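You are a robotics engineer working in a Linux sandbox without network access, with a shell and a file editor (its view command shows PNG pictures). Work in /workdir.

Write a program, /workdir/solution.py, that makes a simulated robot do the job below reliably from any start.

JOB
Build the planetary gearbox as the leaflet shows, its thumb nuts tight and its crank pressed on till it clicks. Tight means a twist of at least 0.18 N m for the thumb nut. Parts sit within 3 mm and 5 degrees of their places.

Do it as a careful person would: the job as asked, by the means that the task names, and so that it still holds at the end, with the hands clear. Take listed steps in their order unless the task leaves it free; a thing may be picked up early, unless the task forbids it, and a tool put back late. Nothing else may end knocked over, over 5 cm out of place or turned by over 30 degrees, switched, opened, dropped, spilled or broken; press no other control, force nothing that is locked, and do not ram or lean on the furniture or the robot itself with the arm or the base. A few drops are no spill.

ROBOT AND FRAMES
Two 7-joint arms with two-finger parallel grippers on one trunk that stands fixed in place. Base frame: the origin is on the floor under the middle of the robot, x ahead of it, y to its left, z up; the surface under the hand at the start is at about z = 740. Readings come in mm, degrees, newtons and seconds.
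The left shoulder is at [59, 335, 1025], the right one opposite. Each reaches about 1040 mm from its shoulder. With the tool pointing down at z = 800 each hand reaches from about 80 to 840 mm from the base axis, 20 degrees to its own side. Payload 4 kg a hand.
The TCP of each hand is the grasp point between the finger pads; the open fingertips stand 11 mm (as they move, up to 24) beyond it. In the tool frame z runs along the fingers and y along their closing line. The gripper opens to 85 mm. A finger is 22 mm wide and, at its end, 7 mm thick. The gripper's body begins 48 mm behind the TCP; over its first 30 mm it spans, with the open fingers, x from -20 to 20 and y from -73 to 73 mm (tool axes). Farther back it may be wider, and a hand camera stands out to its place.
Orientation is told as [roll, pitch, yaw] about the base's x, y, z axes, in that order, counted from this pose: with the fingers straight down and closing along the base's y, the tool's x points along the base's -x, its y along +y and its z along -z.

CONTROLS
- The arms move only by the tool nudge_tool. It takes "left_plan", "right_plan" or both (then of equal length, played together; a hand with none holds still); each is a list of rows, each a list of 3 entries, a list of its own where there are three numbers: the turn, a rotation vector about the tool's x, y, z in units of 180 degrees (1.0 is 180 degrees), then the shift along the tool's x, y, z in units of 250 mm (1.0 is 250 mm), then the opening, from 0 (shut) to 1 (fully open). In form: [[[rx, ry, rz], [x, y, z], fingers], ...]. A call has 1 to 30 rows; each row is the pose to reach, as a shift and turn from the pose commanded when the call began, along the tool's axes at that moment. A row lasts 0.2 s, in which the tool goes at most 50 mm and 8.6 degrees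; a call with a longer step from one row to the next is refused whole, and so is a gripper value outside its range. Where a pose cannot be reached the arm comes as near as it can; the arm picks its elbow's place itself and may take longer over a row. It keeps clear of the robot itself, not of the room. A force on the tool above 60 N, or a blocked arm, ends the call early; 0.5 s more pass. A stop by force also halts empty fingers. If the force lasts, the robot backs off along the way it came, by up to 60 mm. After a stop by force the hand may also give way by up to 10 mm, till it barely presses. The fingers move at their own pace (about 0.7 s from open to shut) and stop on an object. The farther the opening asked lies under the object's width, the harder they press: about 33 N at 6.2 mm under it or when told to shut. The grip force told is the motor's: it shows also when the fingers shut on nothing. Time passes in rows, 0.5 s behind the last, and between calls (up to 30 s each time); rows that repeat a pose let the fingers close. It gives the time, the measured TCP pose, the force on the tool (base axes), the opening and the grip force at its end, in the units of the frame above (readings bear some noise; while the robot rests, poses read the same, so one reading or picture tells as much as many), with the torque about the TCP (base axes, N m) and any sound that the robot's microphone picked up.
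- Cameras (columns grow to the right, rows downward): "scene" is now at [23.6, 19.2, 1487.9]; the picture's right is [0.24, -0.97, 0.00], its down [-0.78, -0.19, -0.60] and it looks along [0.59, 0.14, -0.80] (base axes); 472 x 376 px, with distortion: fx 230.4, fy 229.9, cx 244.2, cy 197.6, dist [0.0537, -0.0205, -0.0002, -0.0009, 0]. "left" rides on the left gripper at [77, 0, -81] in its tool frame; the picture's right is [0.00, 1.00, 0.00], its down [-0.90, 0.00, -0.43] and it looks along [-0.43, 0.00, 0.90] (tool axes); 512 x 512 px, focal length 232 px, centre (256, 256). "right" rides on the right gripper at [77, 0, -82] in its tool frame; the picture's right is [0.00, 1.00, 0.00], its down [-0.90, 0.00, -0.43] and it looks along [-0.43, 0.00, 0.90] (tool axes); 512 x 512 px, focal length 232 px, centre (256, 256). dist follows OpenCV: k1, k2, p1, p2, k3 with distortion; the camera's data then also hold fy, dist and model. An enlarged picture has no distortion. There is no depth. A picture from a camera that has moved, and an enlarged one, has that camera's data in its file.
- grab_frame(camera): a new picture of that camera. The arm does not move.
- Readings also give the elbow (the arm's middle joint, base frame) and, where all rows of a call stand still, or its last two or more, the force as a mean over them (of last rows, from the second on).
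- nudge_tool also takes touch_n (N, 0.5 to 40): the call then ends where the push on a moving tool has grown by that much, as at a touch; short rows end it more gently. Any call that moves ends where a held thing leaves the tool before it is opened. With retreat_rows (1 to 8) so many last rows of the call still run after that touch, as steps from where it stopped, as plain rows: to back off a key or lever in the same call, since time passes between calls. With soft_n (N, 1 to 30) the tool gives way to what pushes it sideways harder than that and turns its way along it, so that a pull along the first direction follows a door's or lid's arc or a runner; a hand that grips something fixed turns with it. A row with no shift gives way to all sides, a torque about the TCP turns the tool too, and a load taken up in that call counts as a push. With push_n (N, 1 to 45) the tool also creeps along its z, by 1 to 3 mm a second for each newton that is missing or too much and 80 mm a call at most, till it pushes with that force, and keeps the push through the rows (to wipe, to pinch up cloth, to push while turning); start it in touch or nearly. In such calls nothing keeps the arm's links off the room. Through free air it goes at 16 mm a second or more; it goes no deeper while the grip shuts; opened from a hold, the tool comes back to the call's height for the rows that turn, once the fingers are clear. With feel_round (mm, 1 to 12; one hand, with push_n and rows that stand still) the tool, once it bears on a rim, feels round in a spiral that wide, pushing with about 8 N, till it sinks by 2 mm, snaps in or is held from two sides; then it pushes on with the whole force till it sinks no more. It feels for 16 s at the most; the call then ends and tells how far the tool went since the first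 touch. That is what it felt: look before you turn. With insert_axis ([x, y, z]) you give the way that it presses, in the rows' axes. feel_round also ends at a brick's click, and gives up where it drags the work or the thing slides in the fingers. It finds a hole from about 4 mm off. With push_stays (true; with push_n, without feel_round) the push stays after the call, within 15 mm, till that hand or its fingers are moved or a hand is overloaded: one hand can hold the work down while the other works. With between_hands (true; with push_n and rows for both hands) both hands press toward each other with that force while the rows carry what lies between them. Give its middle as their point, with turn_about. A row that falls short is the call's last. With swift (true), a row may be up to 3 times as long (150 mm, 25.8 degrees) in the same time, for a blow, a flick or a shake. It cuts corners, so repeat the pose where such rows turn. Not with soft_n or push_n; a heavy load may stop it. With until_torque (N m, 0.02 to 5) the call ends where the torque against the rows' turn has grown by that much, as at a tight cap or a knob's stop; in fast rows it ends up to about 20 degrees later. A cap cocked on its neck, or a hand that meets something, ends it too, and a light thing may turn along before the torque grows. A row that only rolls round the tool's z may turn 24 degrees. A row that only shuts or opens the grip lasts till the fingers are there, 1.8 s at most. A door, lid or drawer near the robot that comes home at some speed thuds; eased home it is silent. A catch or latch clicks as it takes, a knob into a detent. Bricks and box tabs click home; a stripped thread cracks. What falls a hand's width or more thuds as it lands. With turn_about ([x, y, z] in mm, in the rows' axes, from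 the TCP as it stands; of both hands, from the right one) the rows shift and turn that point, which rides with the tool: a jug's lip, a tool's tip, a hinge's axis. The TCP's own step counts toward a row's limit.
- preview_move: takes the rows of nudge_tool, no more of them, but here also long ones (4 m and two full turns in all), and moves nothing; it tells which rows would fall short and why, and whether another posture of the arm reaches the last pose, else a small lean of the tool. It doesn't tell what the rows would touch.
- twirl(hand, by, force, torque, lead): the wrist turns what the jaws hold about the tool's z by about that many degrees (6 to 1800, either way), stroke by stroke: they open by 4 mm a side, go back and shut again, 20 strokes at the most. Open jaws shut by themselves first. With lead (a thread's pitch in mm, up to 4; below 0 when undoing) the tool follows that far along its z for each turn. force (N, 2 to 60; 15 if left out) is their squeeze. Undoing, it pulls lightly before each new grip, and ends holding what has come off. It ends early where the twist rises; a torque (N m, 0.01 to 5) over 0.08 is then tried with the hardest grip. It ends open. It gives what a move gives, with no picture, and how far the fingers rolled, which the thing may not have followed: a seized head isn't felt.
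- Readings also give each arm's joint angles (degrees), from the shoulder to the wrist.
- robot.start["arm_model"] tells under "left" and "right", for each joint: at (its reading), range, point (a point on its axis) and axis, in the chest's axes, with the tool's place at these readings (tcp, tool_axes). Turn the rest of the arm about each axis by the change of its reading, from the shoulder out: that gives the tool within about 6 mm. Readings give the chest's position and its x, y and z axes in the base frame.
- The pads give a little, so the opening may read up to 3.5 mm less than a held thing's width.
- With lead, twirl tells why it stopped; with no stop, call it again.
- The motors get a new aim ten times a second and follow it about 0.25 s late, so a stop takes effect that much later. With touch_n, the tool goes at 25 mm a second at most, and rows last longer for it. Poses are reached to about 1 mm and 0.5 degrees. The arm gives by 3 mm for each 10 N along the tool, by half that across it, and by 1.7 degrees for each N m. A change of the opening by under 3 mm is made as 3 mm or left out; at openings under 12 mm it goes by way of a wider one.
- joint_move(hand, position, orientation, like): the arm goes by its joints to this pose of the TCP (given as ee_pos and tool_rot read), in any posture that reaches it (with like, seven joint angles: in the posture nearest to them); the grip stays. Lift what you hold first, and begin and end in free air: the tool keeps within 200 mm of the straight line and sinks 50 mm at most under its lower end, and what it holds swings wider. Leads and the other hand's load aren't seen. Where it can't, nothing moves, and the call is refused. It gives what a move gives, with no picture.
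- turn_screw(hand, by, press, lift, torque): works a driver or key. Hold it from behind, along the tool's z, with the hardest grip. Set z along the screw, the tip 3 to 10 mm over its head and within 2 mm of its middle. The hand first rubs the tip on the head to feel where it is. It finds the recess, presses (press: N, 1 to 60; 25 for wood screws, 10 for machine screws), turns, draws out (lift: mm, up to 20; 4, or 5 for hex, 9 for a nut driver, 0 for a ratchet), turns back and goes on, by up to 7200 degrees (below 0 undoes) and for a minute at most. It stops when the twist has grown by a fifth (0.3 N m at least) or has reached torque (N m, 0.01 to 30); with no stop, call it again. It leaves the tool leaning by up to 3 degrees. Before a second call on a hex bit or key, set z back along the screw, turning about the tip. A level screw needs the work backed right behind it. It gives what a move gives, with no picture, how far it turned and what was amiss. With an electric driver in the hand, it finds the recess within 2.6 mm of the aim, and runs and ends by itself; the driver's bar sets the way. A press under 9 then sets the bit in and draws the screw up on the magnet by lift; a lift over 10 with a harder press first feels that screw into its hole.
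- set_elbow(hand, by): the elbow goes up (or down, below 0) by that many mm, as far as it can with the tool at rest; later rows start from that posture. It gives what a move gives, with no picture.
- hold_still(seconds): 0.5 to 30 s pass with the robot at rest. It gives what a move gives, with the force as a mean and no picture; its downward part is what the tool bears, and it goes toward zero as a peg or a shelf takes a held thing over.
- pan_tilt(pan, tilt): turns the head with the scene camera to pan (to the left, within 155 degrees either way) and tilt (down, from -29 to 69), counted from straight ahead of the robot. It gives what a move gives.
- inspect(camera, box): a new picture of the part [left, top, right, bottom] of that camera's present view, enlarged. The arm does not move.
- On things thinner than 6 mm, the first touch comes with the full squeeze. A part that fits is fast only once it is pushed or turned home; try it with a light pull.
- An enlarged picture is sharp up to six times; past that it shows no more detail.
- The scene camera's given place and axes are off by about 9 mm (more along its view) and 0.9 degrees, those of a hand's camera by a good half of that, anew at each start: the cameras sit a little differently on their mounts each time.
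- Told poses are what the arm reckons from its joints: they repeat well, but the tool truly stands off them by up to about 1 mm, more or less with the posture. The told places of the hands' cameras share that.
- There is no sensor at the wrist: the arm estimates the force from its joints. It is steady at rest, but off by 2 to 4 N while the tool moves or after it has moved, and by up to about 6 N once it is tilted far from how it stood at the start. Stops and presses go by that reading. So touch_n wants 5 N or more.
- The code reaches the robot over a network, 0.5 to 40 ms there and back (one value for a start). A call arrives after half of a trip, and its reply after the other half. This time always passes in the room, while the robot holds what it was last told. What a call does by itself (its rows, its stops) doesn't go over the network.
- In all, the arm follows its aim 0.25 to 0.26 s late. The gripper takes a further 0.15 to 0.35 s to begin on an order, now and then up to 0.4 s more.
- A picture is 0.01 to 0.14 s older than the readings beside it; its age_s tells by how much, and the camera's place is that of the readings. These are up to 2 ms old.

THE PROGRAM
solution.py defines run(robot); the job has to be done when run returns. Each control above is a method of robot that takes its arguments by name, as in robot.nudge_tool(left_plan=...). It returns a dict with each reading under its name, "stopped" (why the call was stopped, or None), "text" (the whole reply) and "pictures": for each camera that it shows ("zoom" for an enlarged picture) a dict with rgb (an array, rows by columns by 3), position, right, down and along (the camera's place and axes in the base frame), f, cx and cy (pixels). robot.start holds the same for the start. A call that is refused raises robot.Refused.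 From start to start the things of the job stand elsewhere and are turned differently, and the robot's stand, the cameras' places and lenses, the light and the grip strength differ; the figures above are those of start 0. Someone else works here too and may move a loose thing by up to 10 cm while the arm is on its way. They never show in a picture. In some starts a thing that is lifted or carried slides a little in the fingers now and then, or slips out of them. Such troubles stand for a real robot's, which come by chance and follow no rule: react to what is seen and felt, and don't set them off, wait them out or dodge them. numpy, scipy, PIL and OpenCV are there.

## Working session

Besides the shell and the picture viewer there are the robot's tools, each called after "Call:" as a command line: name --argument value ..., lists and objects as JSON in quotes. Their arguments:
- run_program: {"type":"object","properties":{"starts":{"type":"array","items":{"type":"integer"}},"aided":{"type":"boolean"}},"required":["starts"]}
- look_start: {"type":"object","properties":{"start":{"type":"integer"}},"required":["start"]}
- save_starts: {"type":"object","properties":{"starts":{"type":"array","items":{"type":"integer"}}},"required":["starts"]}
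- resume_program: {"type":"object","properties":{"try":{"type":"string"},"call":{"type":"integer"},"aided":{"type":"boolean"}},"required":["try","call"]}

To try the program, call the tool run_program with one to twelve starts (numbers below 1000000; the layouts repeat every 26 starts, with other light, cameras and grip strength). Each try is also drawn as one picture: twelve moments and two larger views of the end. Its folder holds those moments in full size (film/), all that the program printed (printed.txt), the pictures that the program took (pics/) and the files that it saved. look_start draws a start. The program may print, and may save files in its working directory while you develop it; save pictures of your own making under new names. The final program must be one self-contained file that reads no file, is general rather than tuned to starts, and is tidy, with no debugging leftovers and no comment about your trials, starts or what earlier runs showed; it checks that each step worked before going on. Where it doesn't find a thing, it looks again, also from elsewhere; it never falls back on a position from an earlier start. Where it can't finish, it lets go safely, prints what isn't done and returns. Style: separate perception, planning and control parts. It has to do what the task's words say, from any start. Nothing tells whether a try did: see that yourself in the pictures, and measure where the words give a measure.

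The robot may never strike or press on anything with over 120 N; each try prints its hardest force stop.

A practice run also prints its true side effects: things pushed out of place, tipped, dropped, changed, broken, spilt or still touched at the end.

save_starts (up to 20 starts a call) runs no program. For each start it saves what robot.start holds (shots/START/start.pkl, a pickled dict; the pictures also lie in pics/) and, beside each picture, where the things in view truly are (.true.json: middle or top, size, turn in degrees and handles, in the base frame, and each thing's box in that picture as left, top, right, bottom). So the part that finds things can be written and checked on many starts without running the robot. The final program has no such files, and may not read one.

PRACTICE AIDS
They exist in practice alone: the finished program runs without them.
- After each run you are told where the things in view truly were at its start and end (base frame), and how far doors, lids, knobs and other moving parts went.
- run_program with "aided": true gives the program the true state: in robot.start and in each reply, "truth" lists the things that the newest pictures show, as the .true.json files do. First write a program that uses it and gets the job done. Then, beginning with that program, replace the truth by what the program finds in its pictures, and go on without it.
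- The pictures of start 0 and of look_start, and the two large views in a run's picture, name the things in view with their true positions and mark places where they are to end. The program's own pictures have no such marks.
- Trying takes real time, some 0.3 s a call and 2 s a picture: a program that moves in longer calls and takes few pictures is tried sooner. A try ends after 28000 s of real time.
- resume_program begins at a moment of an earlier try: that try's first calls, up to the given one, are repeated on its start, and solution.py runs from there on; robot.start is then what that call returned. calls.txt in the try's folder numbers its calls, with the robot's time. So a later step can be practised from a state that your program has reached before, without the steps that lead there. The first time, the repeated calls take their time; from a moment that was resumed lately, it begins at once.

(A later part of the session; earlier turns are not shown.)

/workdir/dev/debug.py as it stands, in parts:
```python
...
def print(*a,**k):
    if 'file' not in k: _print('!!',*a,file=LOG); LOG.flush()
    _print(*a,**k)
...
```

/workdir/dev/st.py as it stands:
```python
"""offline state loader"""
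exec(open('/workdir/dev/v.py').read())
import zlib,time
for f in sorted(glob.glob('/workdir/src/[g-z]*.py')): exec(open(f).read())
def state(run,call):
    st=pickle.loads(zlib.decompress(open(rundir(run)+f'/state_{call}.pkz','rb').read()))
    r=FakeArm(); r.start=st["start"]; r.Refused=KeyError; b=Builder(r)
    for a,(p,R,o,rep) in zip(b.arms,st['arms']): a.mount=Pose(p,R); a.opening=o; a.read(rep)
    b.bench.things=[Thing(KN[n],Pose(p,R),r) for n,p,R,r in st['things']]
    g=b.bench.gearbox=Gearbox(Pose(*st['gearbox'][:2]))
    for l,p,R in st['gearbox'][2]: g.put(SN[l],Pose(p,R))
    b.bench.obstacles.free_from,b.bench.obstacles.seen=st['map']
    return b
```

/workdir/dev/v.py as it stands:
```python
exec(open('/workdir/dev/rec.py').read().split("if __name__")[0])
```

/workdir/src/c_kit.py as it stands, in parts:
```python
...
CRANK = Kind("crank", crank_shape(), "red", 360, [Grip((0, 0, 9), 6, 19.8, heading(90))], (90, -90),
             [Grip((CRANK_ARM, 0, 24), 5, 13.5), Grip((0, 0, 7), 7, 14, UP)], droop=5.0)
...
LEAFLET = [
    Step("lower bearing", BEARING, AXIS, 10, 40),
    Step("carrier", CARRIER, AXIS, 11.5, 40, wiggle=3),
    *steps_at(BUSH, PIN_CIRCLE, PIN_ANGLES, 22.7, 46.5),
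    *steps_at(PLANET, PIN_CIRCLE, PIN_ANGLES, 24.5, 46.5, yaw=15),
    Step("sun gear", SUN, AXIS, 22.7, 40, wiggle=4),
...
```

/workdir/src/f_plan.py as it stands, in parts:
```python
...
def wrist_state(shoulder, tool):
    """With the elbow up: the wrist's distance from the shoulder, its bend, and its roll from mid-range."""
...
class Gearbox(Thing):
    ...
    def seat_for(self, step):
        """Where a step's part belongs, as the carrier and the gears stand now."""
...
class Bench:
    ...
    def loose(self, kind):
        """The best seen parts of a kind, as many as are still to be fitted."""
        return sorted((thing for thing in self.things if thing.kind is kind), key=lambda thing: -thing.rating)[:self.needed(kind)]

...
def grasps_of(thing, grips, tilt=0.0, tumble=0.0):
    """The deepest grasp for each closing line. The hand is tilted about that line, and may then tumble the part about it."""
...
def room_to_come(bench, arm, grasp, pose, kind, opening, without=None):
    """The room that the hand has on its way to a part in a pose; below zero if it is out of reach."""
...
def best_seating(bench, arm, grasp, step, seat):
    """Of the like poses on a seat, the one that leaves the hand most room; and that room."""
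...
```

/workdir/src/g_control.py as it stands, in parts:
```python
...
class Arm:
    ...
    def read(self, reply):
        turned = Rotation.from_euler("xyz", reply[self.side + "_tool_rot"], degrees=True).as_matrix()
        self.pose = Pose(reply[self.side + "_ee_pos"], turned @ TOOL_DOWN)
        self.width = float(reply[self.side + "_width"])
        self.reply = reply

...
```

Call:
run_program --starts '[0,3,4,5,7,8]'

```text
start 0: the program ran to its end; ended at 1823 s after 663 calls; force stops 0; side effects: none; picture: runs/020_start0/film.png
truly, at the start (base frame, mm): gearbox base middle [597.0, 184.0, 772.0], turned -95.0 degrees; large bearing middle [667.0, -117.0, 744.0], turned -24.0 degrees; large bearing middle [489.0, 60.0, 744.0], turned -152.0 degrees; planet carrier middle [616.0, 565.0, 758.0], turned 91.0 degrees; brass bush middle [577.0, -5.0, 751.0], turned -85.0 degrees; planet gear middle [721.0, 104.0, 750.0], turned 95.0 degrees; brass bush middle [463.0, 279.0, 751.0], turned 4.0 degrees; planet gear middle [618.0, -235.0, 750.0], turned -95.0 degrees; brass bush middle [479.0, 131.0, 751.0], turned -67.0 degrees; planet gear middle [657.0, -61.0, 750.0], turned -159.0 degrees; sun gear middle [608.0, 57.0, 764.0], turned -146.0 degrees; ring gear middle [566.0, 418.0, 754.0], turned -107.0 degrees; spacer middle [513.0, -51.0, 746.0], turned -175.0 degrees; spacer middle [433.0, 160.0, 746.0], turned -125.0 degrees; spacer middle [409.0, -23.0, 746.0], turned -52.0 degrees; top bridge middle [727.0, 388.0, 744.0], turned -80.0 degrees
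truly, at the end (base frame, mm): gearbox base middle [597.0, 184.0, 772.0], turned -95.0 degrees; large bearing middle [590.0, 185.0, 797.0], turned 29.0 degrees; large bearing middle [590.0, 185.0, 754.0], turned -130.0 degrees; planet carrier middle [593.0, 177.0, 769.0], turned 25.0 degrees; brass bush middle [560.0, 187.0, 774.0], turned -58.0 degrees; planet gear middle [602.0, 157.0, 775.0], turned 68.0 degrees; brass bush middle [602.0, 157.0, 774.0], turned -4.0 degrees; planet gear middle [560.0, 187.0, 775.0], turned -21.0 degrees; brass bush middle [607.0, 209.0, 774.0], turned -44.0 degrees; planet gear middle [607.0, 209.0, 775.0], turned -51.0 degrees; sun gear middle [590.0, 185.0, 787.0], turned -155.0 degrees; ring gear middle [597.0, 184.0, 763.0], turned -96.0 degrees; spacer middle [554.0, 134.0, 783.0], turned -151.0 degrees; spacer middle [651.0, 179.0, 783.0], turned -130.0 degrees; spacer middle [564.0, 241.0, 783.0], turned 3.0 degrees; top bridge middle [605.0, 183.0, 793.0], turned -95.0 degrees
carrier: the carrier has slid in the fingers
The gearbox is built.

start 3: the program ran to its end; ended at 2940 s after 1366 calls; force stops 0; side effects: none; picture: runs/020_start3/film.png
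truly, at the start (base frame, mm): gearbox base middle [583.0, 155.0, 772.0], turned 173.0 degrees; large bearing middle [846.0, -72.0, 744.0], turned -132.0 degrees; large bearing middle [707.0, 227.0, 744.0], turned -4.0 degrees; planet carrier middle [784.0, 530.0, 758.0], turned -95.0 degrees; brass bush middle [698.0, -274.0, 751.0], turned -19.0 degrees; planet gear middle [684.0, 32.0, 750.0], turned 120.0 degrees; brass bush middle [748.0, -196.0, 751.0], turned 53.0 degrees; planet gear middle [413.0, 158.0, 750.0], turned -14.0 degrees; brass bush middle [759.0, -112.0, 751.0], turned 171.0 degrees; planet gear middle [510.0, -192.0, 750.0], turned -99.0 degrees; sun gear middle [780.0, 182.0, 764.0], turned -148.0 degrees; ring gear middle [550.0, 377.0, 754.0], turned 72.0 degrees; spacer middle [694.0, -88.0, 746.0], turned -50.0 degrees; spacer middle [517.0, -120.0, 746.0], turned 169.0 degrees; spacer middle [630.0, -78.0, 746.0], turned 42.0 degrees; top bridge middle [714.0, 382.0, 744.0], turned -83.0 degrees
truly, at the end (base frame, mm): gearbox base middle [582.0, 155.0, 772.0], turned 173.0 degrees; large bearing middle [583.0, 163.0, 797.0], turned -52.0 degrees; large bearing middle [583.0, 163.0, 754.0], turned -11.0 degrees; planet carrier middle [584.0, 170.0, 769.0], turned 171.0 degrees; brass bush middle [587.0, 193.0, 774.0], turned -25.0 degrees; planet gear middle [606.0, 145.0, 775.0], turned 130.0 degrees; brass bush middle [606.0, 144.0, 774.0], turned 11.0 degrees; planet gear middle [555.0, 152.0, 775.0], turned 9.0 degrees; brass bush middle [555.0, 152.0, 774.0], turned -137.0 degrees; planet gear middle [587.0, 193.0, 775.0], turned -81.0 degrees; sun gear middle [583.0, 163.0, 787.0], turned 169.0 degrees; ring gear middle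 [576.0, 168.0, 763.0], turned 53.0 degrees; spacer middle [534.0, 201.0, 783.0], turned 5.0 degrees; spacer middle [575.0, 102.0, 783.0], turned 177.0 degrees; spacer middle [640.0, 187.0, 783.0], turned 64.0 degrees; top bridge middle [597.0, 169.0, 793.0], turned -67.0 degrees
crank: the crank could not be made ready
crank: the crank could not be made ready
crank: the crank could not be made ready
crank: the crank could not be made ready
crank: the crank could not be made ready
crank: the crank could not be made ready
crank: the crank could not be made ready
crank: the crank could not be made ready
crank: the crank could not be made ready
Stopped, because crank: the crank could not be made ready. Not done: crank.

start 4: the program ran to its end; ended at 426 s after 236 calls; force stops 0; side effects: none; picture: runs/020_start4/film.png
truly, at the start (base frame, mm): gearbox base middle [582.0, 195.0, 772.0], turned 83.0 degrees; large bearing middle [650.0, -64.0, 744.0], turned 35.0 degrees; large bearing middle [568.0, -45.0, 744.0], turned 57.0 degrees; planet carrier middle [640.0, 539.0, 758.0], turned -75.0 degrees; brass bush middle [567.0, 13.0, 751.0], turned -83.0 degrees; planet gear middle [749.0, 156.0, 750.0], turned -123.0 degrees; brass bush middle [781.0, 225.0, 751.0], turned 156.0 degrees; planet gear middle [638.0, -141.0, 750.0], turned 172.0 degrees; brass bush middle [943.0, -84.0, 751.0], turned 135.0 degrees; planet gear middle [704.0, 25.0, 750.0], turned 33.0 degrees; sun gear middle [829.0, -91.0, 764.0], turned 138.0 degrees; ring gear middle [495.0, 404.0, 754.0], turned 76.0 degrees; spacer middle [621.0, -17.0, 746.0], turned -131.0 degrees; spacer middle [509.0, -42.0, 746.0], turned 162.0 degrees; spacer middle [440.0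, 7.0, 746.0], turned 89.0 degrees; top bridge middle [707.0, 387.0, 744.0], turned -179.0 degrees
truly, at the end (base frame, mm): gearbox base middle [582.0, 195.0, 772.0], turned 83.0 degrees; large bearing middle [650.0, -64.0, 744.0], turned 35.0 degrees; large bearing middle [590.0, 194.0, 754.0], turned 82.0 degrees; planet carrier middle [587.0, 202.0, 769.0], turned -158.0 degrees; brass bush middle [579.0, 223.0, 774.0], turned 1.0 degrees; planet gear middle [749.0, 156.0, 750.0], turned -123.0 degrees; brass bush middle [572.0, 171.0, 774.0], turned 158.0 degrees; planet gear middle [638.0, -141.0, 750.0], turned 172.0 degrees; brass bush middle [943.0, -84.0, 751.0], turned 135.0 degrees; planet gear middle [704.0, 25.0, 750.0], turned 33.0 degrees; sun gear middle [829.0, -91.0, 764.0], turned 138.0 degrees; ring gear middle [495.0, 404.0, 754.0], turned 76.0 degrees; spacer middle [621.0, -17.0, 746.0], turned -131.0 degrees; spacer middle [509.0, -42.0, 746.0], turned 162.0 degrees; spacer middle [440.0, 7.0, 746.0], turned 89.0 degrees; top bridge middle [707.0, 387.0, 744.0], turned -179.0 degrees
bush 1: the fingers missed the bush
bush 3: there is no way to take the bush
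bush 3: there is no way to take the bush
bush 3: there is no way to take the bush
bush 3: there is no way to take the bush
bush 3: there is no way to take the bush
bush 3: there is no way to take the bush
bush 3: there is no way to take the bush
bush 3: there is no way to take the bush
bush 3: there is no way to take the bush
Stopped, because bush 3: there is no way to take the bush. Not done: bush 3, planet gear 1, planet gear 2, planet gear 3, sun gear, ring gear, spacer 1, spacer 2, spacer 3, bridge, upper bearing, thumb nut 1, thumb nut 2, thumb nut 3, crank.

start 5: the program ran to its end; ended at 1977 s after 728 calls; force stops 0; side effects: none; picture: runs/020_start5/film.png
truly, at the start (base frame, mm): gearbox base middle [578.0, 95.0, 772.0], turned -86.0 degrees; large bearing middle [744.0, 184.0, 744.0], turned -25.0 degrees; large bearing middle [683.0, -176.0, 744.0], turned 51.0 degrees; planet carrier middle [571.0, 459.0, 758.0], turned -83.0 degrees; brass bush middle [426.0, 91.0, 751.0], turned -54.0 degrees; planet gear middle [427.0, -27.0, 750.0], turned 27.0 degrees; brass bush middle [498.0, -217.0, 751.0], turned 152.0 degrees; planet gear middle [590.0, -136.0, 750.0], turned -104.0 degrees; brass bush middle [573.0, -293.0, 751.0], turned -147.0 degrees; planet gear middle [589.0, -210.0, 750.0], turned -66.0 degrees; sun gear middle [498.0, -63.0, 764.0], turned -141.0 degrees; ring gear middle [554.0, 306.0, 754.0], turned 171.0 degrees; spacer middle [321.0, -126.0, 746.0], turned 84.0 degrees; spacer middle [720.0, 57.0, 746.0], turned -1.0 degrees; spacer middle [542.0, -115.0, 746.0], turned -144.0 degrees; top bridge middle [738.0, 414.0, 744.0], turned 96.0 degrees
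truly, at the end (base frame, mm): gearbox base middle [579.0, 95.0, 772.0], turned -87.0 degrees; large bearing middle [571.0, 95.0, 754.0], turned -23.0 degrees; large bearing middle [571.0, 95.0, 797.0], turned 95.0 degrees; planet carrier middle [564.0, 95.0, 769.0], turned -87.0 degrees; brass bush middle [588.0, 70.0, 774.0], turned -54.0 degrees; planet gear middle [588.0, 70.0, 775.0], turned 48.0 degrees; brass bush middle [585.0, 122.0, 774.0], turned -130.0 degrees; planet gear middle [585.0, 122.0, 775.0], turned -162.0 degrees; brass bush middle [542.0, 94.0, 774.0], turned -114.0 degrees; planet gear middle [542.0, 93.0, 775.0], turned -12.0 degrees; sun gear middle [571.0, 95.0, 787.0], turned -147.0 degrees; ring gear middle [568.0, 88.0, 763.0], turned 153.0 degrees; spacer middle [634.0, 98.0, 783.0], turned 134.0 degrees; spacer middle [543.0, 39.0, 783.0], turned -58.0 degrees; spacer middle [538.0, 147.0, 783.0], turned -125.0 degrees; top bridge middle [563.0, 108.0, 793.0], turned 33.0 degrees
planet gear 2: the fingers missed the planet gear
upper bearing: the bearing slipped out of the fingers
The gearbox is built.

start 7: the program ran to its end; ended at 1916 s after 721 calls; force stops 0; side effects: none; picture: runs/020_start7/film.png
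truly, at the start (base frame, mm): gearbox base middle [421.0, 189.0, 772.0], turned -162.0 degrees; large bearing middle [604.0, 84.0, 744.0], turned 178.0 degrees; large bearing middle [704.0, -186.0, 744.0], turned -129.0 degrees; planet carrier middle [736.0, 176.0, 758.0], turned 16.0 degrees; brass bush middle [546.0, -24.0, 751.0], turned 138.0 degrees; planet gear middle [329.0, -251.0, 750.0], turned 33.0 degrees; brass bush middle [366.0, -187.0, 751.0], turned 0.0 degrees; planet gear middle [520.0, -156.0, 750.0], turned 153.0 degrees; brass bush middle [536.0, 24.0, 751.0], turned -179.0 degrees; planet gear middle [769.0, 58.0, 750.0], turned -39.0 degrees; sun gear middle [689.0, -4.0, 764.0], turned 30.0 degrees; ring gear middle [457.0, 371.0, 754.0], turned -172.0 degrees; spacer middle [773.0, -140.0, 746.0], turned 157.0 degrees; spacer middle [624.0, 37.0, 746.0], turned -37.0 degrees; spacer middle [538.0, -263.0, 746.0], turned -23.0 degrees; top bridge middle [729.0, 399.0, 744.0], turned 114.0 degrees
truly, at the end (base frame, mm): gearbox base middle [421.0, 192.0, 772.0], turned -168.0 degrees; large bearing middle [419.0, 200.0, 754.0], turned 173.0 degrees; large bearing middle [419.0, 200.0, 797.0], turned -86.0 degrees; planet carrier middle [414.0, 195.0, 769.0], turned -47.0 degrees; brass bush middle [448.0, 191.0, 774.0], turned 149.0 degrees; planet gear middle [448.0, 191.0, 775.0], turned 86.0 degrees; brass bush middle [413.0, 229.0, 774.0], turned 43.0 degrees; planet gear middle [397.0, 180.0, 775.0], turned -124.0 degrees; brass bush middle [397.0, 180.0, 774.0], turned -153.0 degrees; planet gear middle [413.0, 229.0, 775.0], turned -34.0 degrees; sun gear middle [419.0, 200.0, 787.0], turned 132.0 degrees; ring gear middle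 [421.0, 192.0, 763.0], turned -169.0 degrees; spacer middle [360.0, 220.0, 783.0], turned -162.0 degrees; spacer middle [432.0, 139.0, 783.0], turned -56.0 degrees; spacer middle [466.0, 241.0, 783.0], turned -10.0 degrees; top bridge middle [405.0, 205.0, 793.0], turned 72.0 degrees
The gearbox is built.

start 8: the program ran to its end; ended at 2194 s after 805 calls; force stops 0; side effects: none; picture: runs/020_start8/film.png
truly, at the start (base frame, mm): gearbox base middle [670.0, 61.0, 772.0], turned 74.0 degrees; large bearing middle [498.0, 10.0, 744.0], turned 173.0 degrees; large bearing middle [738.0, -174.0, 744.0], turned 179.0 degrees; planet carrier middle [595.0, 445.0, 758.0], turned 85.0 degrees; brass bush middle [591.0, -146.0, 751.0], turned 84.0 degrees; planet gear middle [823.0, -47.0, 750.0], turned 94.0 degrees; brass bush middle [815.0, 123.0, 751.0], turned -24.0 degrees; planet gear middle [516.0, -60.0, 750.0], turned -115.0 degrees; brass bush middle [758.0, -356.0, 751.0], turned -146.0 degrees; planet gear middle [615.0, -83.0, 750.0], turned 102.0 degrees; sun gear middle [693.0, -118.0, 764.0], turned 68.0 degrees; ring gear middle [550.0, 296.0, 754.0], turned -118.0 degrees; spacer middle [680.0, -378.0, 746.0], turned -179.0 degrees; spacer middle [567.0, -270.0, 746.0], turned 172.0 degrees; spacer middle [767.0, -318.0, 746.0], turned 113.0 degrees; top bridge middle [736.0, 254.0, 744.0], turned -68.0 degrees
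truly, at the end (base frame, mm): gearbox base middle [655.0, 75.0, 772.0], turned 57.0 degrees; large bearing middle [662.0, 70.0, 754.0], turned 170.0 degrees; large bearing middle [662.0, 70.0, 797.0], turned -154.0 degrees; planet carrier middle [668.0, 66.0, 769.0], turned 56.0 degrees; brass bush middle [664.0, 100.0, 774.0], turned 93.0 degrees; planet gear middle [686.0, 54.0, 775.0], turned 132.0 degrees; brass bush middle [635.0, 57.0, 774.0], turned -74.0 degrees; planet gear middle [663.0, 100.0, 775.0], turned -166.0 degrees; brass bush middle [686.0, 54.0, 774.0], turned -62.0 degrees; planet gear middle [635.0, 57.0, 775.0], turned 132.0 degrees; sun gear middle [662.0, 70.0, 787.0], turned 56.0 degrees; ring gear middle [661.0, 62.0, 763.0], turned 177.0 degrees; spacer middle [658.0, 8.0, 783.0], turned -152.0 degrees; spacer middle [717.0, 98.0, 783.0], turned 110.0 degrees; top bridge middle [660.0, 55.0, 793.0], turned 177.0 degrees; thumb nut middle [610.0, 104.0, 804.0], turned -79.0 degrees
bush 1: the fingers missed the bush
thumb nut 1: the gearbox is not where it was
The gearbox is built.
```

```bash
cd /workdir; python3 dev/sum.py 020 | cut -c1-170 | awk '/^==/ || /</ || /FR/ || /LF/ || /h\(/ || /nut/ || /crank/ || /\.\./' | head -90
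```

```text
== 020_start0
carrier @107: Tl h(0.81 1.8) <the carrier has slid in the fingers> D
carrier @126: Tl h(0.72 1.6). LT-0.1 on(0.61 -0.5)
nut 1 @484: Tl LT6.8 910 710 553! 25 on(0.80 0.4)
nut 2 @511: Tl LT5.8 920 900 320! 25 on(0.69 -0.3)
nut 3 @536: Tr D. Tl LT6.4 910 720 553! 1! on(0.78 -0.3)
crank @587: Tr12 D. Tl45 D h(0.73 1.5) Tl LT0.3 h(0.56 0.3) on(0.57 0.8) SNAP <!! The gearbox is built.>
== 020_start3
sun @404: Tl12 D h(0.71 1.2). Tl LT0.1 on(0.71 -0.0)
bridge @541: Tl h(0.81 1.4) LT1.0 on(0.83 -0.3)
upper bearing @564: Tr24 D Tl h(0.94 2.0) LT3.1 on(0.92 -0.1)
nut 1 @606: Tl LT6.1 910 900 373! 13! on(0.80 -0.1)
nut 2 @632: Tl LT5.7 900 720 553! 25 on(0.79 -0.4)
nut 3 @657: Tl LT5.4 930 900 322! 25 on(0.76 -0.1)
crank @682: Tl38 D Tr D. Tl D. Tl D h(0.56 0.6). Tl D h(0.58 0.7). <the crank could not be made ready>
crank @763: Tl D. Tl D h(0.54 0.6). Tl D h(0.58 0.1). Tl D. Tl D. <the crank could not be made ready>
crank @838: Tl D. Tl D. Tl D h(0.57 0.9). Tl D h(0.58 0.5). Tl D. <the crank could not be made ready>
crank @912: Tl D h(0.57 0.6). Tl D. Tl D h(0.53 0.8). Tl D h(0.59 0.4) Tl D h(0.57 0.6). <the crank could not be made ready>
crank @987: Tl D. Tl D h(0.56 0.5). Tl D h(0.57 0.4). Tl D h(0.56 0.5). Tl D h(0.56 0.5). <the crank could not be made ready>
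crank @1062: Tl D. Tl D h(0.69 1.2) Tl D. Tl D h(0.58 0.6). Tl D h(0.54 0.6). <the crank could not be made ready>
crank @1137: Tl D h(0.54 0.4). Tl D. Tl D h(0.53 0.5). Tl D h(0.67 1.8). Tl D h(0.59 0.3). <the crank could not be made ready>
crank @1211: Tl D h(0.58 0.5). Tl D h(0.68 1.7) Tl D h(0.57 1.1). Tl D h(0.53 0.9). Tl D h(0.67 1.4) <the crank could not be made ready>
crank @1288: Tl D. Tl D. Tl D h(0.66 1.6) Tl D. Tl D h(0.66 1.7) <the crank could not be made ready> <the crank could not be made ready. Not done: crank.>
== 020_start4
bush 1 @136: Tl <the fingers missed the bush>
bush 2 @170: Tl12 D Tl h(0.87 1.3) LT-0.5 on(0.73 0.2)
bush 3 @207: <there is no way to take the bush>
bush 3 @213: <there is no way to take the bush>
bush 3 @216: <there is no way to take the bush>
bush 3 @219: <there is no way to take the bush>
bush 3 @222: <there is no way to take the bush>
bush 3 @225: <there is no way to take the bush>
bush 3 @228: <there is no way to take the bush>
bush 3 @231: <there is no way to take the bush>
bush 3 @234: <there is no way to take the bush> <there is no way to take the bush. Not done: bush 3, planet gear 1, planet gear 2, planet 
== 020_start5
planet 2 @257: Tl <the fingers missed the planet gear>
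spacer 1 @381: Tl h(0.92 1.3) LT-0.7 on(0.93 -1.2)
upper bearing @487: Tr D THUD <the bearing slipped out of the fingers>
nut 1 @521: Tl12 D Tl LT6.2 910 720 543! 1! on(0.72 0.2)
nut 2 @562: Tr12 D. Tl LT4.9 930 720 490! 2! on(0.78 -0.6)
nut 3 @605: Tr D. Tl LT5.8 910 720 541! 1! on(0.84 -0.6)
crank @651: Tr D Tr45 D h(0.53 1.4) Tl LT-0.2 on(0.57 0.4) SNAP <!! The gearbox is built.>
== 020_start7
bush 3 @172: Tr D h(0.86 1.2). Tl LT0.8 on(0.80 0.2)
sun @319: Tr12 D h(0.77 1.4). Tl.... LT1.6 on(0.67 -0.1)
nut 1 @553: Tl LT6.5 940 900 432! 25 on(0.73 0.3)
nut 2 @579: Tl LT6.5 940 900 322! 1! on(0.81 -0.0)
nut 3 @605: Tr12 D. Tl LT6.1 950 710 502! 25 on(0.78 -0.5)
crank @650: Tr D Tl38 D. Tl LT-0.2 on(0.64 0.5). SNAP <!! The gearbox is built.>
== 020_start8
bush 1 @142: Tr <the fingers missed the bush>
ring @389: Tl..... LF49.0 LT-0.2 on(0.71 0.1)
nut 1 @611: Tr D. Tl LT5.9 910 720 500! 150! <the gearbox is not where it was> on(0.88 -0.5)
nut 2 @662: Tl24 D h(0.88 1.3). Tl LT6.5 890 900 398! 25 on(0.85 -0.4)
nut 3 @702: Tr D. Tl LT6.4 880 720 579! 25 on(0.85 -0.7)
crank @748: Tr45 D. Tl LT0.5 on(0.63 0.5) SNAP <!! The gearbox is built.>
```

```bash
cd /workdir && f() { sed -n "/STEP $2/,/STEP $3/p" runs/$1/log.txt | sed 's/stopped in row [0-9]* (\w* hand): //' | cut -c1-${4:-200}; }; f 020_start5 "upper bearing" "thumb nut 1" 330; echo; f 020_start8 "thumb nut 1" "thumb nut 2" 260 | tail -n +9
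```

```text
STEP upper bearing call 487 clock 900.5 cpu 242
  take right bearing [ 683.15 -175.16  740.  ] yaw 0.0 lean 0.0 tilt 0 wrist [644.  61.  -6.]
   fit #131 bearing [ 683.35 -175.84  740.  ] yaw 0.0 lean 0.0 sup 0.86 d [0.2  0.51 0.  ] [0. 0. 0.]
     fingers 0 -> 27.6 at [ 683.3 -175.7  765. ] force [-0.6, 0.0, -1.3]
  set down [410.  40. 740.] yaw 30.0 lean 0.0 wrist [510.  40.  -8.]
     > nudge_tool {} {'stopped': 'the held thing left the tool; the commanded pose is now the measured one', 'clock': 927.4, 'heard': 'thud', 'stopped in row 8 (right hand)': 'the held thing left the tool; the commanded pose is now the measured one'} [279.0, 590.2, 1025.0] [2.6, -1.1, -1.1] [0.16, 0.37, -0.2] 20.8
     stop the held thing left the tool [409.9  40.  850.5] [-0.9, -0.9, -1.1] w 0.0 {'heard': 'thud'}
!! upper bearing: the bearing slipped out of the fingers
  bench: bearing 416,37 l0 r0.69; crank 759,-223 l90 r0.78; gearbox 579,96 l0 r1.00; spacer 561,-386 l90 r0.38; thumb nut 744,-19 l0 r0.71; thumb nut 735,-92 l0 r0.69; thumb nut 681,-236 l0 r0.64
STEP upper bearing call 500 clock 935.7 cpu 263
  take left bearing [416.    36.75 740.  ] yaw 0.0 lean 0.0 tilt 0 wrist [464.  34.   2.]
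   fit #133 bearing [416.   36.4 740. ] yaw 0.0 lean 0.0 sup 0.79 d [-0.   -0.35  0.  ] [0. 0. 0.]
     fingers 0 -> 27.6 at [416.5  36.4 765.2] force [0.7, -0.7, -0.5]
   held #134 bearing sup 0.97 d [-0.82 -0.2   0.03] [ 0. -0. -0.]
   fit #135 group [571.75  95.49 740.24] yaw -85.6 lean 0.3 sup 0.68 d [ 0.31 -0.17  0.24] [-0.2 -0.2 -0.1]
   fit #135 group [571.75  95.49 740.24] yaw -85.7 lean 0.3 sup 0.63 d [0. 0. 0.] [ 0.   0.  -0.1]
   lowered True [ 0.2  -0.15  2.49] [1.8, -1.1, 3.5]
   held #136 bearing sup 0.94 d [-0.   -0.    0.04] [0. 0. 0.]
   fit #137 group [571.7   95.35 739.93] yaw -85.6 lean 0.2 sup 0.68 d [ 0.11 -0.26 -0.31] [-0.1 -0.2  0. ]
   fit #137 group [571.7   95.35 739.93] yaw -85.6 lean 0.2 sup 0.63 d [0. 0. 0.] [0. 0. 0.]
     fingers 35 -> 35.6 at [573.   95.3 820.1] force [3.6, -0.7, 2.1]
   fit #138 group [571.64  95.41 740.19] yaw -85.7 lean 0.4 sup 0.69 d [0.07 0.02 0.26] [ 0.2 -0.4 -0.1]
   fit #138 group [571.64  95.41 740.19] yaw -85.6 lean 0.4 sup 0.68 d [0. 0. 0.] [-0.   0.   0.1]
   onpin #139 bearing sup 0.88 d [-0.09 -0.22  0.08] [ 0.1 -0.5 -0. ]
STEP thumb nut 1 call 521 clock 994.2 cpu 282

  take left thumb nut [409.86  40.33 740.  ] yaw 34.1 lean 0.0 tilt 0 wrist [458.  34.   6.]
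   fit #152 thumb nut [410.17  40.75 740.  ] yaw 34.6 lean 0.0 sup 0.84 d [0.31 0.42 0.  ] [ 0.   0.  -3.3]
     fingers 0 -> 26.0 at [410.2  40.6 769.5] force [2.5, 0.4, -0.5]
   held #153 thumb nut sup 0.83 d [-0.64  0.01  0.03] [-0.1  0.1 -0. ]
   fit #154 group [653.28  68.94 739.86] yaw 74.2 lean 0.0 sup 0.75 d [0.28 0.15 0.13] [-0.  -0.   0.1]
   fit #154 group [653.28  68.94 739.86] yaw 74.4 lean 0.0 sup 0.66 d [0. 0. 0.] [0.  0.  0.2]
   lowered True [-0.09  0.08  5.87] [2.2, -1.2, 1.5]
   held #155 thumb nut sup 0.86 d [ 0.04 -0.05  0.01] [-0.   0.   0.2]
   fit #156 group [653.14  68.72 739.97] yaw 74.2 lean 0.0 sup 0.75 d [-0.12 -0.25  0.11] [-0. -0.  0.]
   fit #156 group [653.14  68.72 739.97] yaw 74.2 lean 0.0 sup 0.68 d [0. 0. 0.] [-0.  0. -0.]
     > twirl {'hand': 'left', 'by': 1800, 'lead': 1.0, 'torque': 0.3} {'stopped': None, 'clock': 1341.1, 'fingers rolled': 910.0, 'strokes': 6} [593.7, 86.3, 830.3] [1.9, -1.1, -1.3] [0.28, 0.2, -0.15] 38.4
     > twirl {'hand': 'left', 'by': 1800, 'lead': 1.0, 'torque': 0.3} {'stopped': None, 'clock': 1400.3, 'fingers rolled': 720.0, 'strokes': 5} [592.7, 86.7, 828.8] [0.8, -0.8, -0.2] [0.28, -0.07, 0.16] 38.4
     > twirl {'hand': 'left', 'by': 1800, 'lead': 1.0, 'torque': 0.3} {'stopped': 'it turns too hard, or the strokes slip, at about 0.28 N m', 'clock': 1456.0, 'fingers rolled': 500.0, 'strokes': 5} [593.1, 86.4, 826.9] [0.4, 0.5, -2.3] [-0.05, 0.06, -0.05] 38
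     stop it turns too hard, or the strokes slip, at about 0.28 N m [593.1  86.4 826.9] [0.4, 0.5, -2.3] w 38.8 {}
     > twirl {'hand': 'left', 'by': 1800, 'lead': 1.0, 'torque': 0.3} {'stopped': 'the grip shut on nothing', 'clock': 1494.9, 'fingers rolled': 150.0, 'strokes': 2} [594.2, 86.8, 827.2] [2.0, 1.4, -2.4] [-0.12, 0.33, -0.01] 0.0
     stop the grip shut on nothing [594.2  86.8 827.2] [2.0, 1.4, -2.4] w 0.0 {}
     fingers 33 -> 32.8 at [594.2  86.8 827.2] force [1.9, 1.5, -2.4]
   fit #157 group [656.6   70.19 741.38] yaw 74.9 lean 0.4 sup 0.30 d [-0.52 -0.15  1.41] [-0.3  0.3 -0.8]
   fit #157 group [661.75  70.79 740.33] yaw 67.1 lean 0.4 sup 0.40 d [-0.47  0.75  0.36] [0.3 0.2 0.4]
!! thumb nut 1: the gearbox is not where it was
  bench: crank 367,-41 l90 r0.69; gearbox 655,75 l0 r1.00; thumb nut 808,42 l0 r0.70; thumb nut 633,-276 l0 r0.64
   fit #159 group [662.56  70.78 740.12] yaw 57.2 lean 0.1 sup 0.76 d [ 0.33 -0.23  0.12] [ 0.1 -0.1  0. ]
   fit #159 group [662.56  70.78 740.12] yaw 57.7 lean 0.1 sup 0.72 d [0. 0. 0.] [-0.   0.   0.5]
   onpin #160 thumb nut sup 0.88 d [ 0.06  0.18 -0.49] [-0.2  0.3 -1.6]
STEP thumb nut 2 call 662 clock 1538.5 cpu 362
```

```bash
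cd /workdir && ls dev/x*.py; tail -n 32 runs/018_start11/log.txt | cut -c1-230; cat dev/$(ls -t dev | grep '^x' | head -1)
```

```text
dev/x1.py
dev/x2.py
dev/x3.py
dev/x4.py
base [636.63 131.27 739.85] yaw -79.6 lean 0.0
open [-0.13  0.01]
     fingers 0 -> 25.7 at [697.5 142.2 825.5] force [1.0, 1.6, 1.1]
shut [-0.15  0.07]
undo 1.2/0.7:-0.20 2.2/1.5:-0.12 3.8/2.8:-0.21 4.8/3.8:-0.22 6.3/5.1:-0.20 7.4/6.2:-0.17 9.0/7.8:-0.03 10.0/8.7:-0.02 11.7/10.4:-0.18 12.7/11.5:-0.12 14.0/12.9:-0.16 15.3/14.3:-0.11 16.7/15.7:-0.20 18.0/16.9:-0.25 19.2/18.0:-0.26 
     fingers 38 -> 38.4 at [697.3 142.3 825.5] force [1.7, 1.9, 0.9]
open [-0.2   0.01]
base [636.92 131.45 739.64] yaw -79.1 lean 0.0
open [-0.13  0.01]
     fingers 0 -> 26.0 at [596.1 178.4 824.5] force [1.2, 2.5, 0.0]
shut [-0.15  0.12]
tighten -1.0/-0.4:-0.18 -2.3/-0.6:-0.17 -3.6/-1.0:-0.07 -5.0/-1.5:-0.11 -6.2/-1.9:-0.05 -7.5/-2.2:-0.13 -9.0/-2.3:-0.01 -10.1/-2.3:-0.06 -11.6/-2.2:-0.16 -12.7/-2.1:-0.21 -14.2/-2.3:-0.12 -15.2/-2.4:-0.14 -16.8/-2.6:-0.15 -17.7/-2
     fingers 38 -> 38.4 at [596.5 178.4 824.8] force [1.3, 2.5, -0.7]
open [-0.17  0.01]
base [637.05 131.11 739.91] yaw -79.5 lean 0.0
Not done: experiment
END cpu 58
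def tq(arm,n=10):
    v=[]
    for _ in range(n): arm.follow([arm.pose]); v.append(arm.reply['left_torque'][2])
    return np.mean(v),np.std(v)
def fit(b,step):
    arm=b.left; g=b.bench.gearbox
    nuts=[t for t in g.fitted.values() if t.kind is NUT]
    QUIET[0]=1
    for i,t in enumerate(nuts[:2]):
        c=(g.pose@t.pose).p; f=bearing_of(c-arm.shoulder)
        tool=Pose(c+UP*(11-6+23.7),attitude(f)); arm.opening=38; hover=tool.raised(30)
        b.travel(arm,hover); b.locate_gearbox(arm); log('base',_pose(g.pose))
        po=g.pose@t.pose; tool=Pose(po.p+UP*(11-6+23.7),attitude(f))
        arm.move(tool.raised(5),tool,step=8)
        p=arm.picture_of(po.apply(NUT.shape.points),3); po,_=search_pose(NUT.shape,po,p,shift_grid(1,.5),np.arange(-7,8,1.)); po,s=fit_pose(NUT.shape,po,[p],(1,1,.3,.3,.3,2)); y0=po.yaw
        log('open',np.round(tq(arm,16),3)); arm.set_fingers(0.0); log('shut',np.round(tq(arm,16),3))
        out=[]
        for k in range(20):
            arm.move(arm.pose.turned(turn(UP,1.3*(1 if i==0 else -1)))); m,s=tq(arm,8)
            p=arm.picture_of(po.apply(NUT.shape.points),3); po,_=search_pose(NUT.shape,po,p,shift_grid(.5,.5),np.arange(-3,3.1,.75)); po,s=fit_pose(NUT.shape,po,[p],(1,1,.1,.3,.3,2))
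            out.append(f'{split_attitude(arm.pose.R)[0]-f:.1f}/{wrap(po.yaw-y0):.1f}:{m:.2f}')
        log('undo' if i==0 else 'tighten',' '.join(out))
        arm.set_fingers(38); log('open',np.round(tq(arm,16),3))
        arm.move(arm.pose.raised(30))
    b.locate_gearbox(arm); log('base',_pose(g.pose))
    raise Unfinished('experiment')
Builder.fit=fit
```

```bash
cd /workdir && sed -n "/STEP crank/,\$p" runs/020_start3/log.txt | grep "take\|set down" | head -12 | cut -c1-200; cat > dev/t_b.py <<'E'
exec(open('/workdir/dev/st.py').read())
b=state('020_start3',763); t=b.bench.loose(CRANK)[0]; st=LEAFLET[-1]; g=b.bench.gearbox
print(t.pose.p,t.pose.yaw,t.pose.lean,g.pose.p,g.pose.yaw,g.seat_for(st).yaw)
gs=list(grasps_of(t,CRANK.grips)); print(len(gs))
for gr in gs:
    tool=t.pose@gr.tool; s=g.seat_for(st)@gr.tool
    print(np.round(wrist_state(b.left.shoulder,tool)),room_to_come(b.bench,b.left,gr,t.pose,CRANK,gr.opening,t),np.round(wrist_state(b.left.shoulder,s)),best_seating(b.bench,b.left,gr,st,g.seat_for(st))[1])
E
python3 dev/t_b.py; cat dev/map.py | head -30; python3 dev/map.py 1 020_start4:207
```

```text
  take left crank [464.34 -25.51 749.9 ] yaw -122.2 lean 90.0 tilt 38 wrist [344.  30.  -8.]
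  set down [402.33  94.52 740.  ] yaw -62.2 lean 0.0 wrist [ 599.   86. -152.]
  take right crank [402.4  94.1 740. ] yaw -62.2 lean 0.0 tilt 0 wrist [536.  46.   3.]
  set down [402.33  54.52 740.  ] yaw -62.2 lean 0.0 wrist [508.  42.   5.]
  take left crank [402.32  55.27 740.  ] yaw -62.2 lean 0.0 tilt 0 wrist [477.  38.   1.]
  set down [402.33  54.52 740.  ] yaw -62.2 lean 0.0 wrist [477.  38.   1.]
  take left crank [402.15  54.22 740.  ] yaw -62.2 lean 0.0 tilt 0 wrist [478.  38.   1.]
  set down [402.33  54.52 740.  ] yaw -62.2 lean 0.0 wrist [477.  38.   1.]
  take left crank [402.84  54.4  740.  ] yaw -62.2 lean 0.0 tilt 0 wrist [478.  38.   1.]
  set down [402.33  54.52 740.  ] yaw -62.2 lean 0.0 wrist [479.  38.   1.]
  take left crank [401.95  54.03 740.  ] yaw -62.2 lean 0.0 tilt 0 wrist [478.  38.   1.]
  set down [402.33  54.52 740.  ] yaw -62.2 lean 0.0 wrist [478.  38.   1.]
[401.95  54.03 740.  ] -62.16159966730844 8.537736462515939e-07 [583.11 163.56 740.12] 172.62900401304958 169.15009839766745
2
[443.  32. 157.] -inf [561.  54.   7.] 3.6562412393057597
[443.  32. -23.] 7.0 [ 561.   54. -173.] -inf
exec(open('/workdir/dev/st.py').read())
def mapim(b):
    m=b.bench.obstacles; h=m.heights
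    im=cv2.applyColorMap(np.clip(np.sqrt(h/350)*255,0,255).astype(np.uint8),cv2.COLORMAP_TURBO); im[~m.seen]//=2
    im=cv2.resize(im,None,fx=3,fy=3,interpolation=cv2.INTER_NEAREST)
    for t in b.bench.everything:
        for p in t.points[::5]: 
            u=((p[:2]-m.LOW)/m.CELL*3+1).astype(int); im[u[0],u[1]]=255
    im=np.ascontiguousarray(im[::-1,::-1])
    for x in range(200,1150,100): cv2.putText(im,str(x),(0,im.shape[0]-int((x-150)*.6)),0,.4,(255,255,255))
    for y in range(-600,800,200): cv2.putText(im,str(y),(im.shape[1]-int((y+650)*.6),12),0,.4,(255,255,255))
    return im
if __name__=='__main__' or 1:
    if len(sys.argv)>2: sheet([mapim(state(*a.split(':'))) for a in sys.argv[2:]],int(sys.argv[1]))
```

```bash
cd /workdir && wc -l src/*.py && ls runs | tail -20
```

```text
  122 src/a_head.py
  193 src/b_solids.py
  229 src/c_kit.py
  174 src/d_fit.py
  310 src/e_spot.py
  411 src/f_plan.py
  137 src/g_control.py
  464 src/h_job.py
 2040 total
010_start3
010_start4
011_start11
012_start11
013_start11
014_start11
015_start11
016_start11
017_start11
018_start11
019_start1
019_start11
019_start2
019_start6
020_start0
020_start3
020_start4
020_start5
020_start7
020_start8
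```

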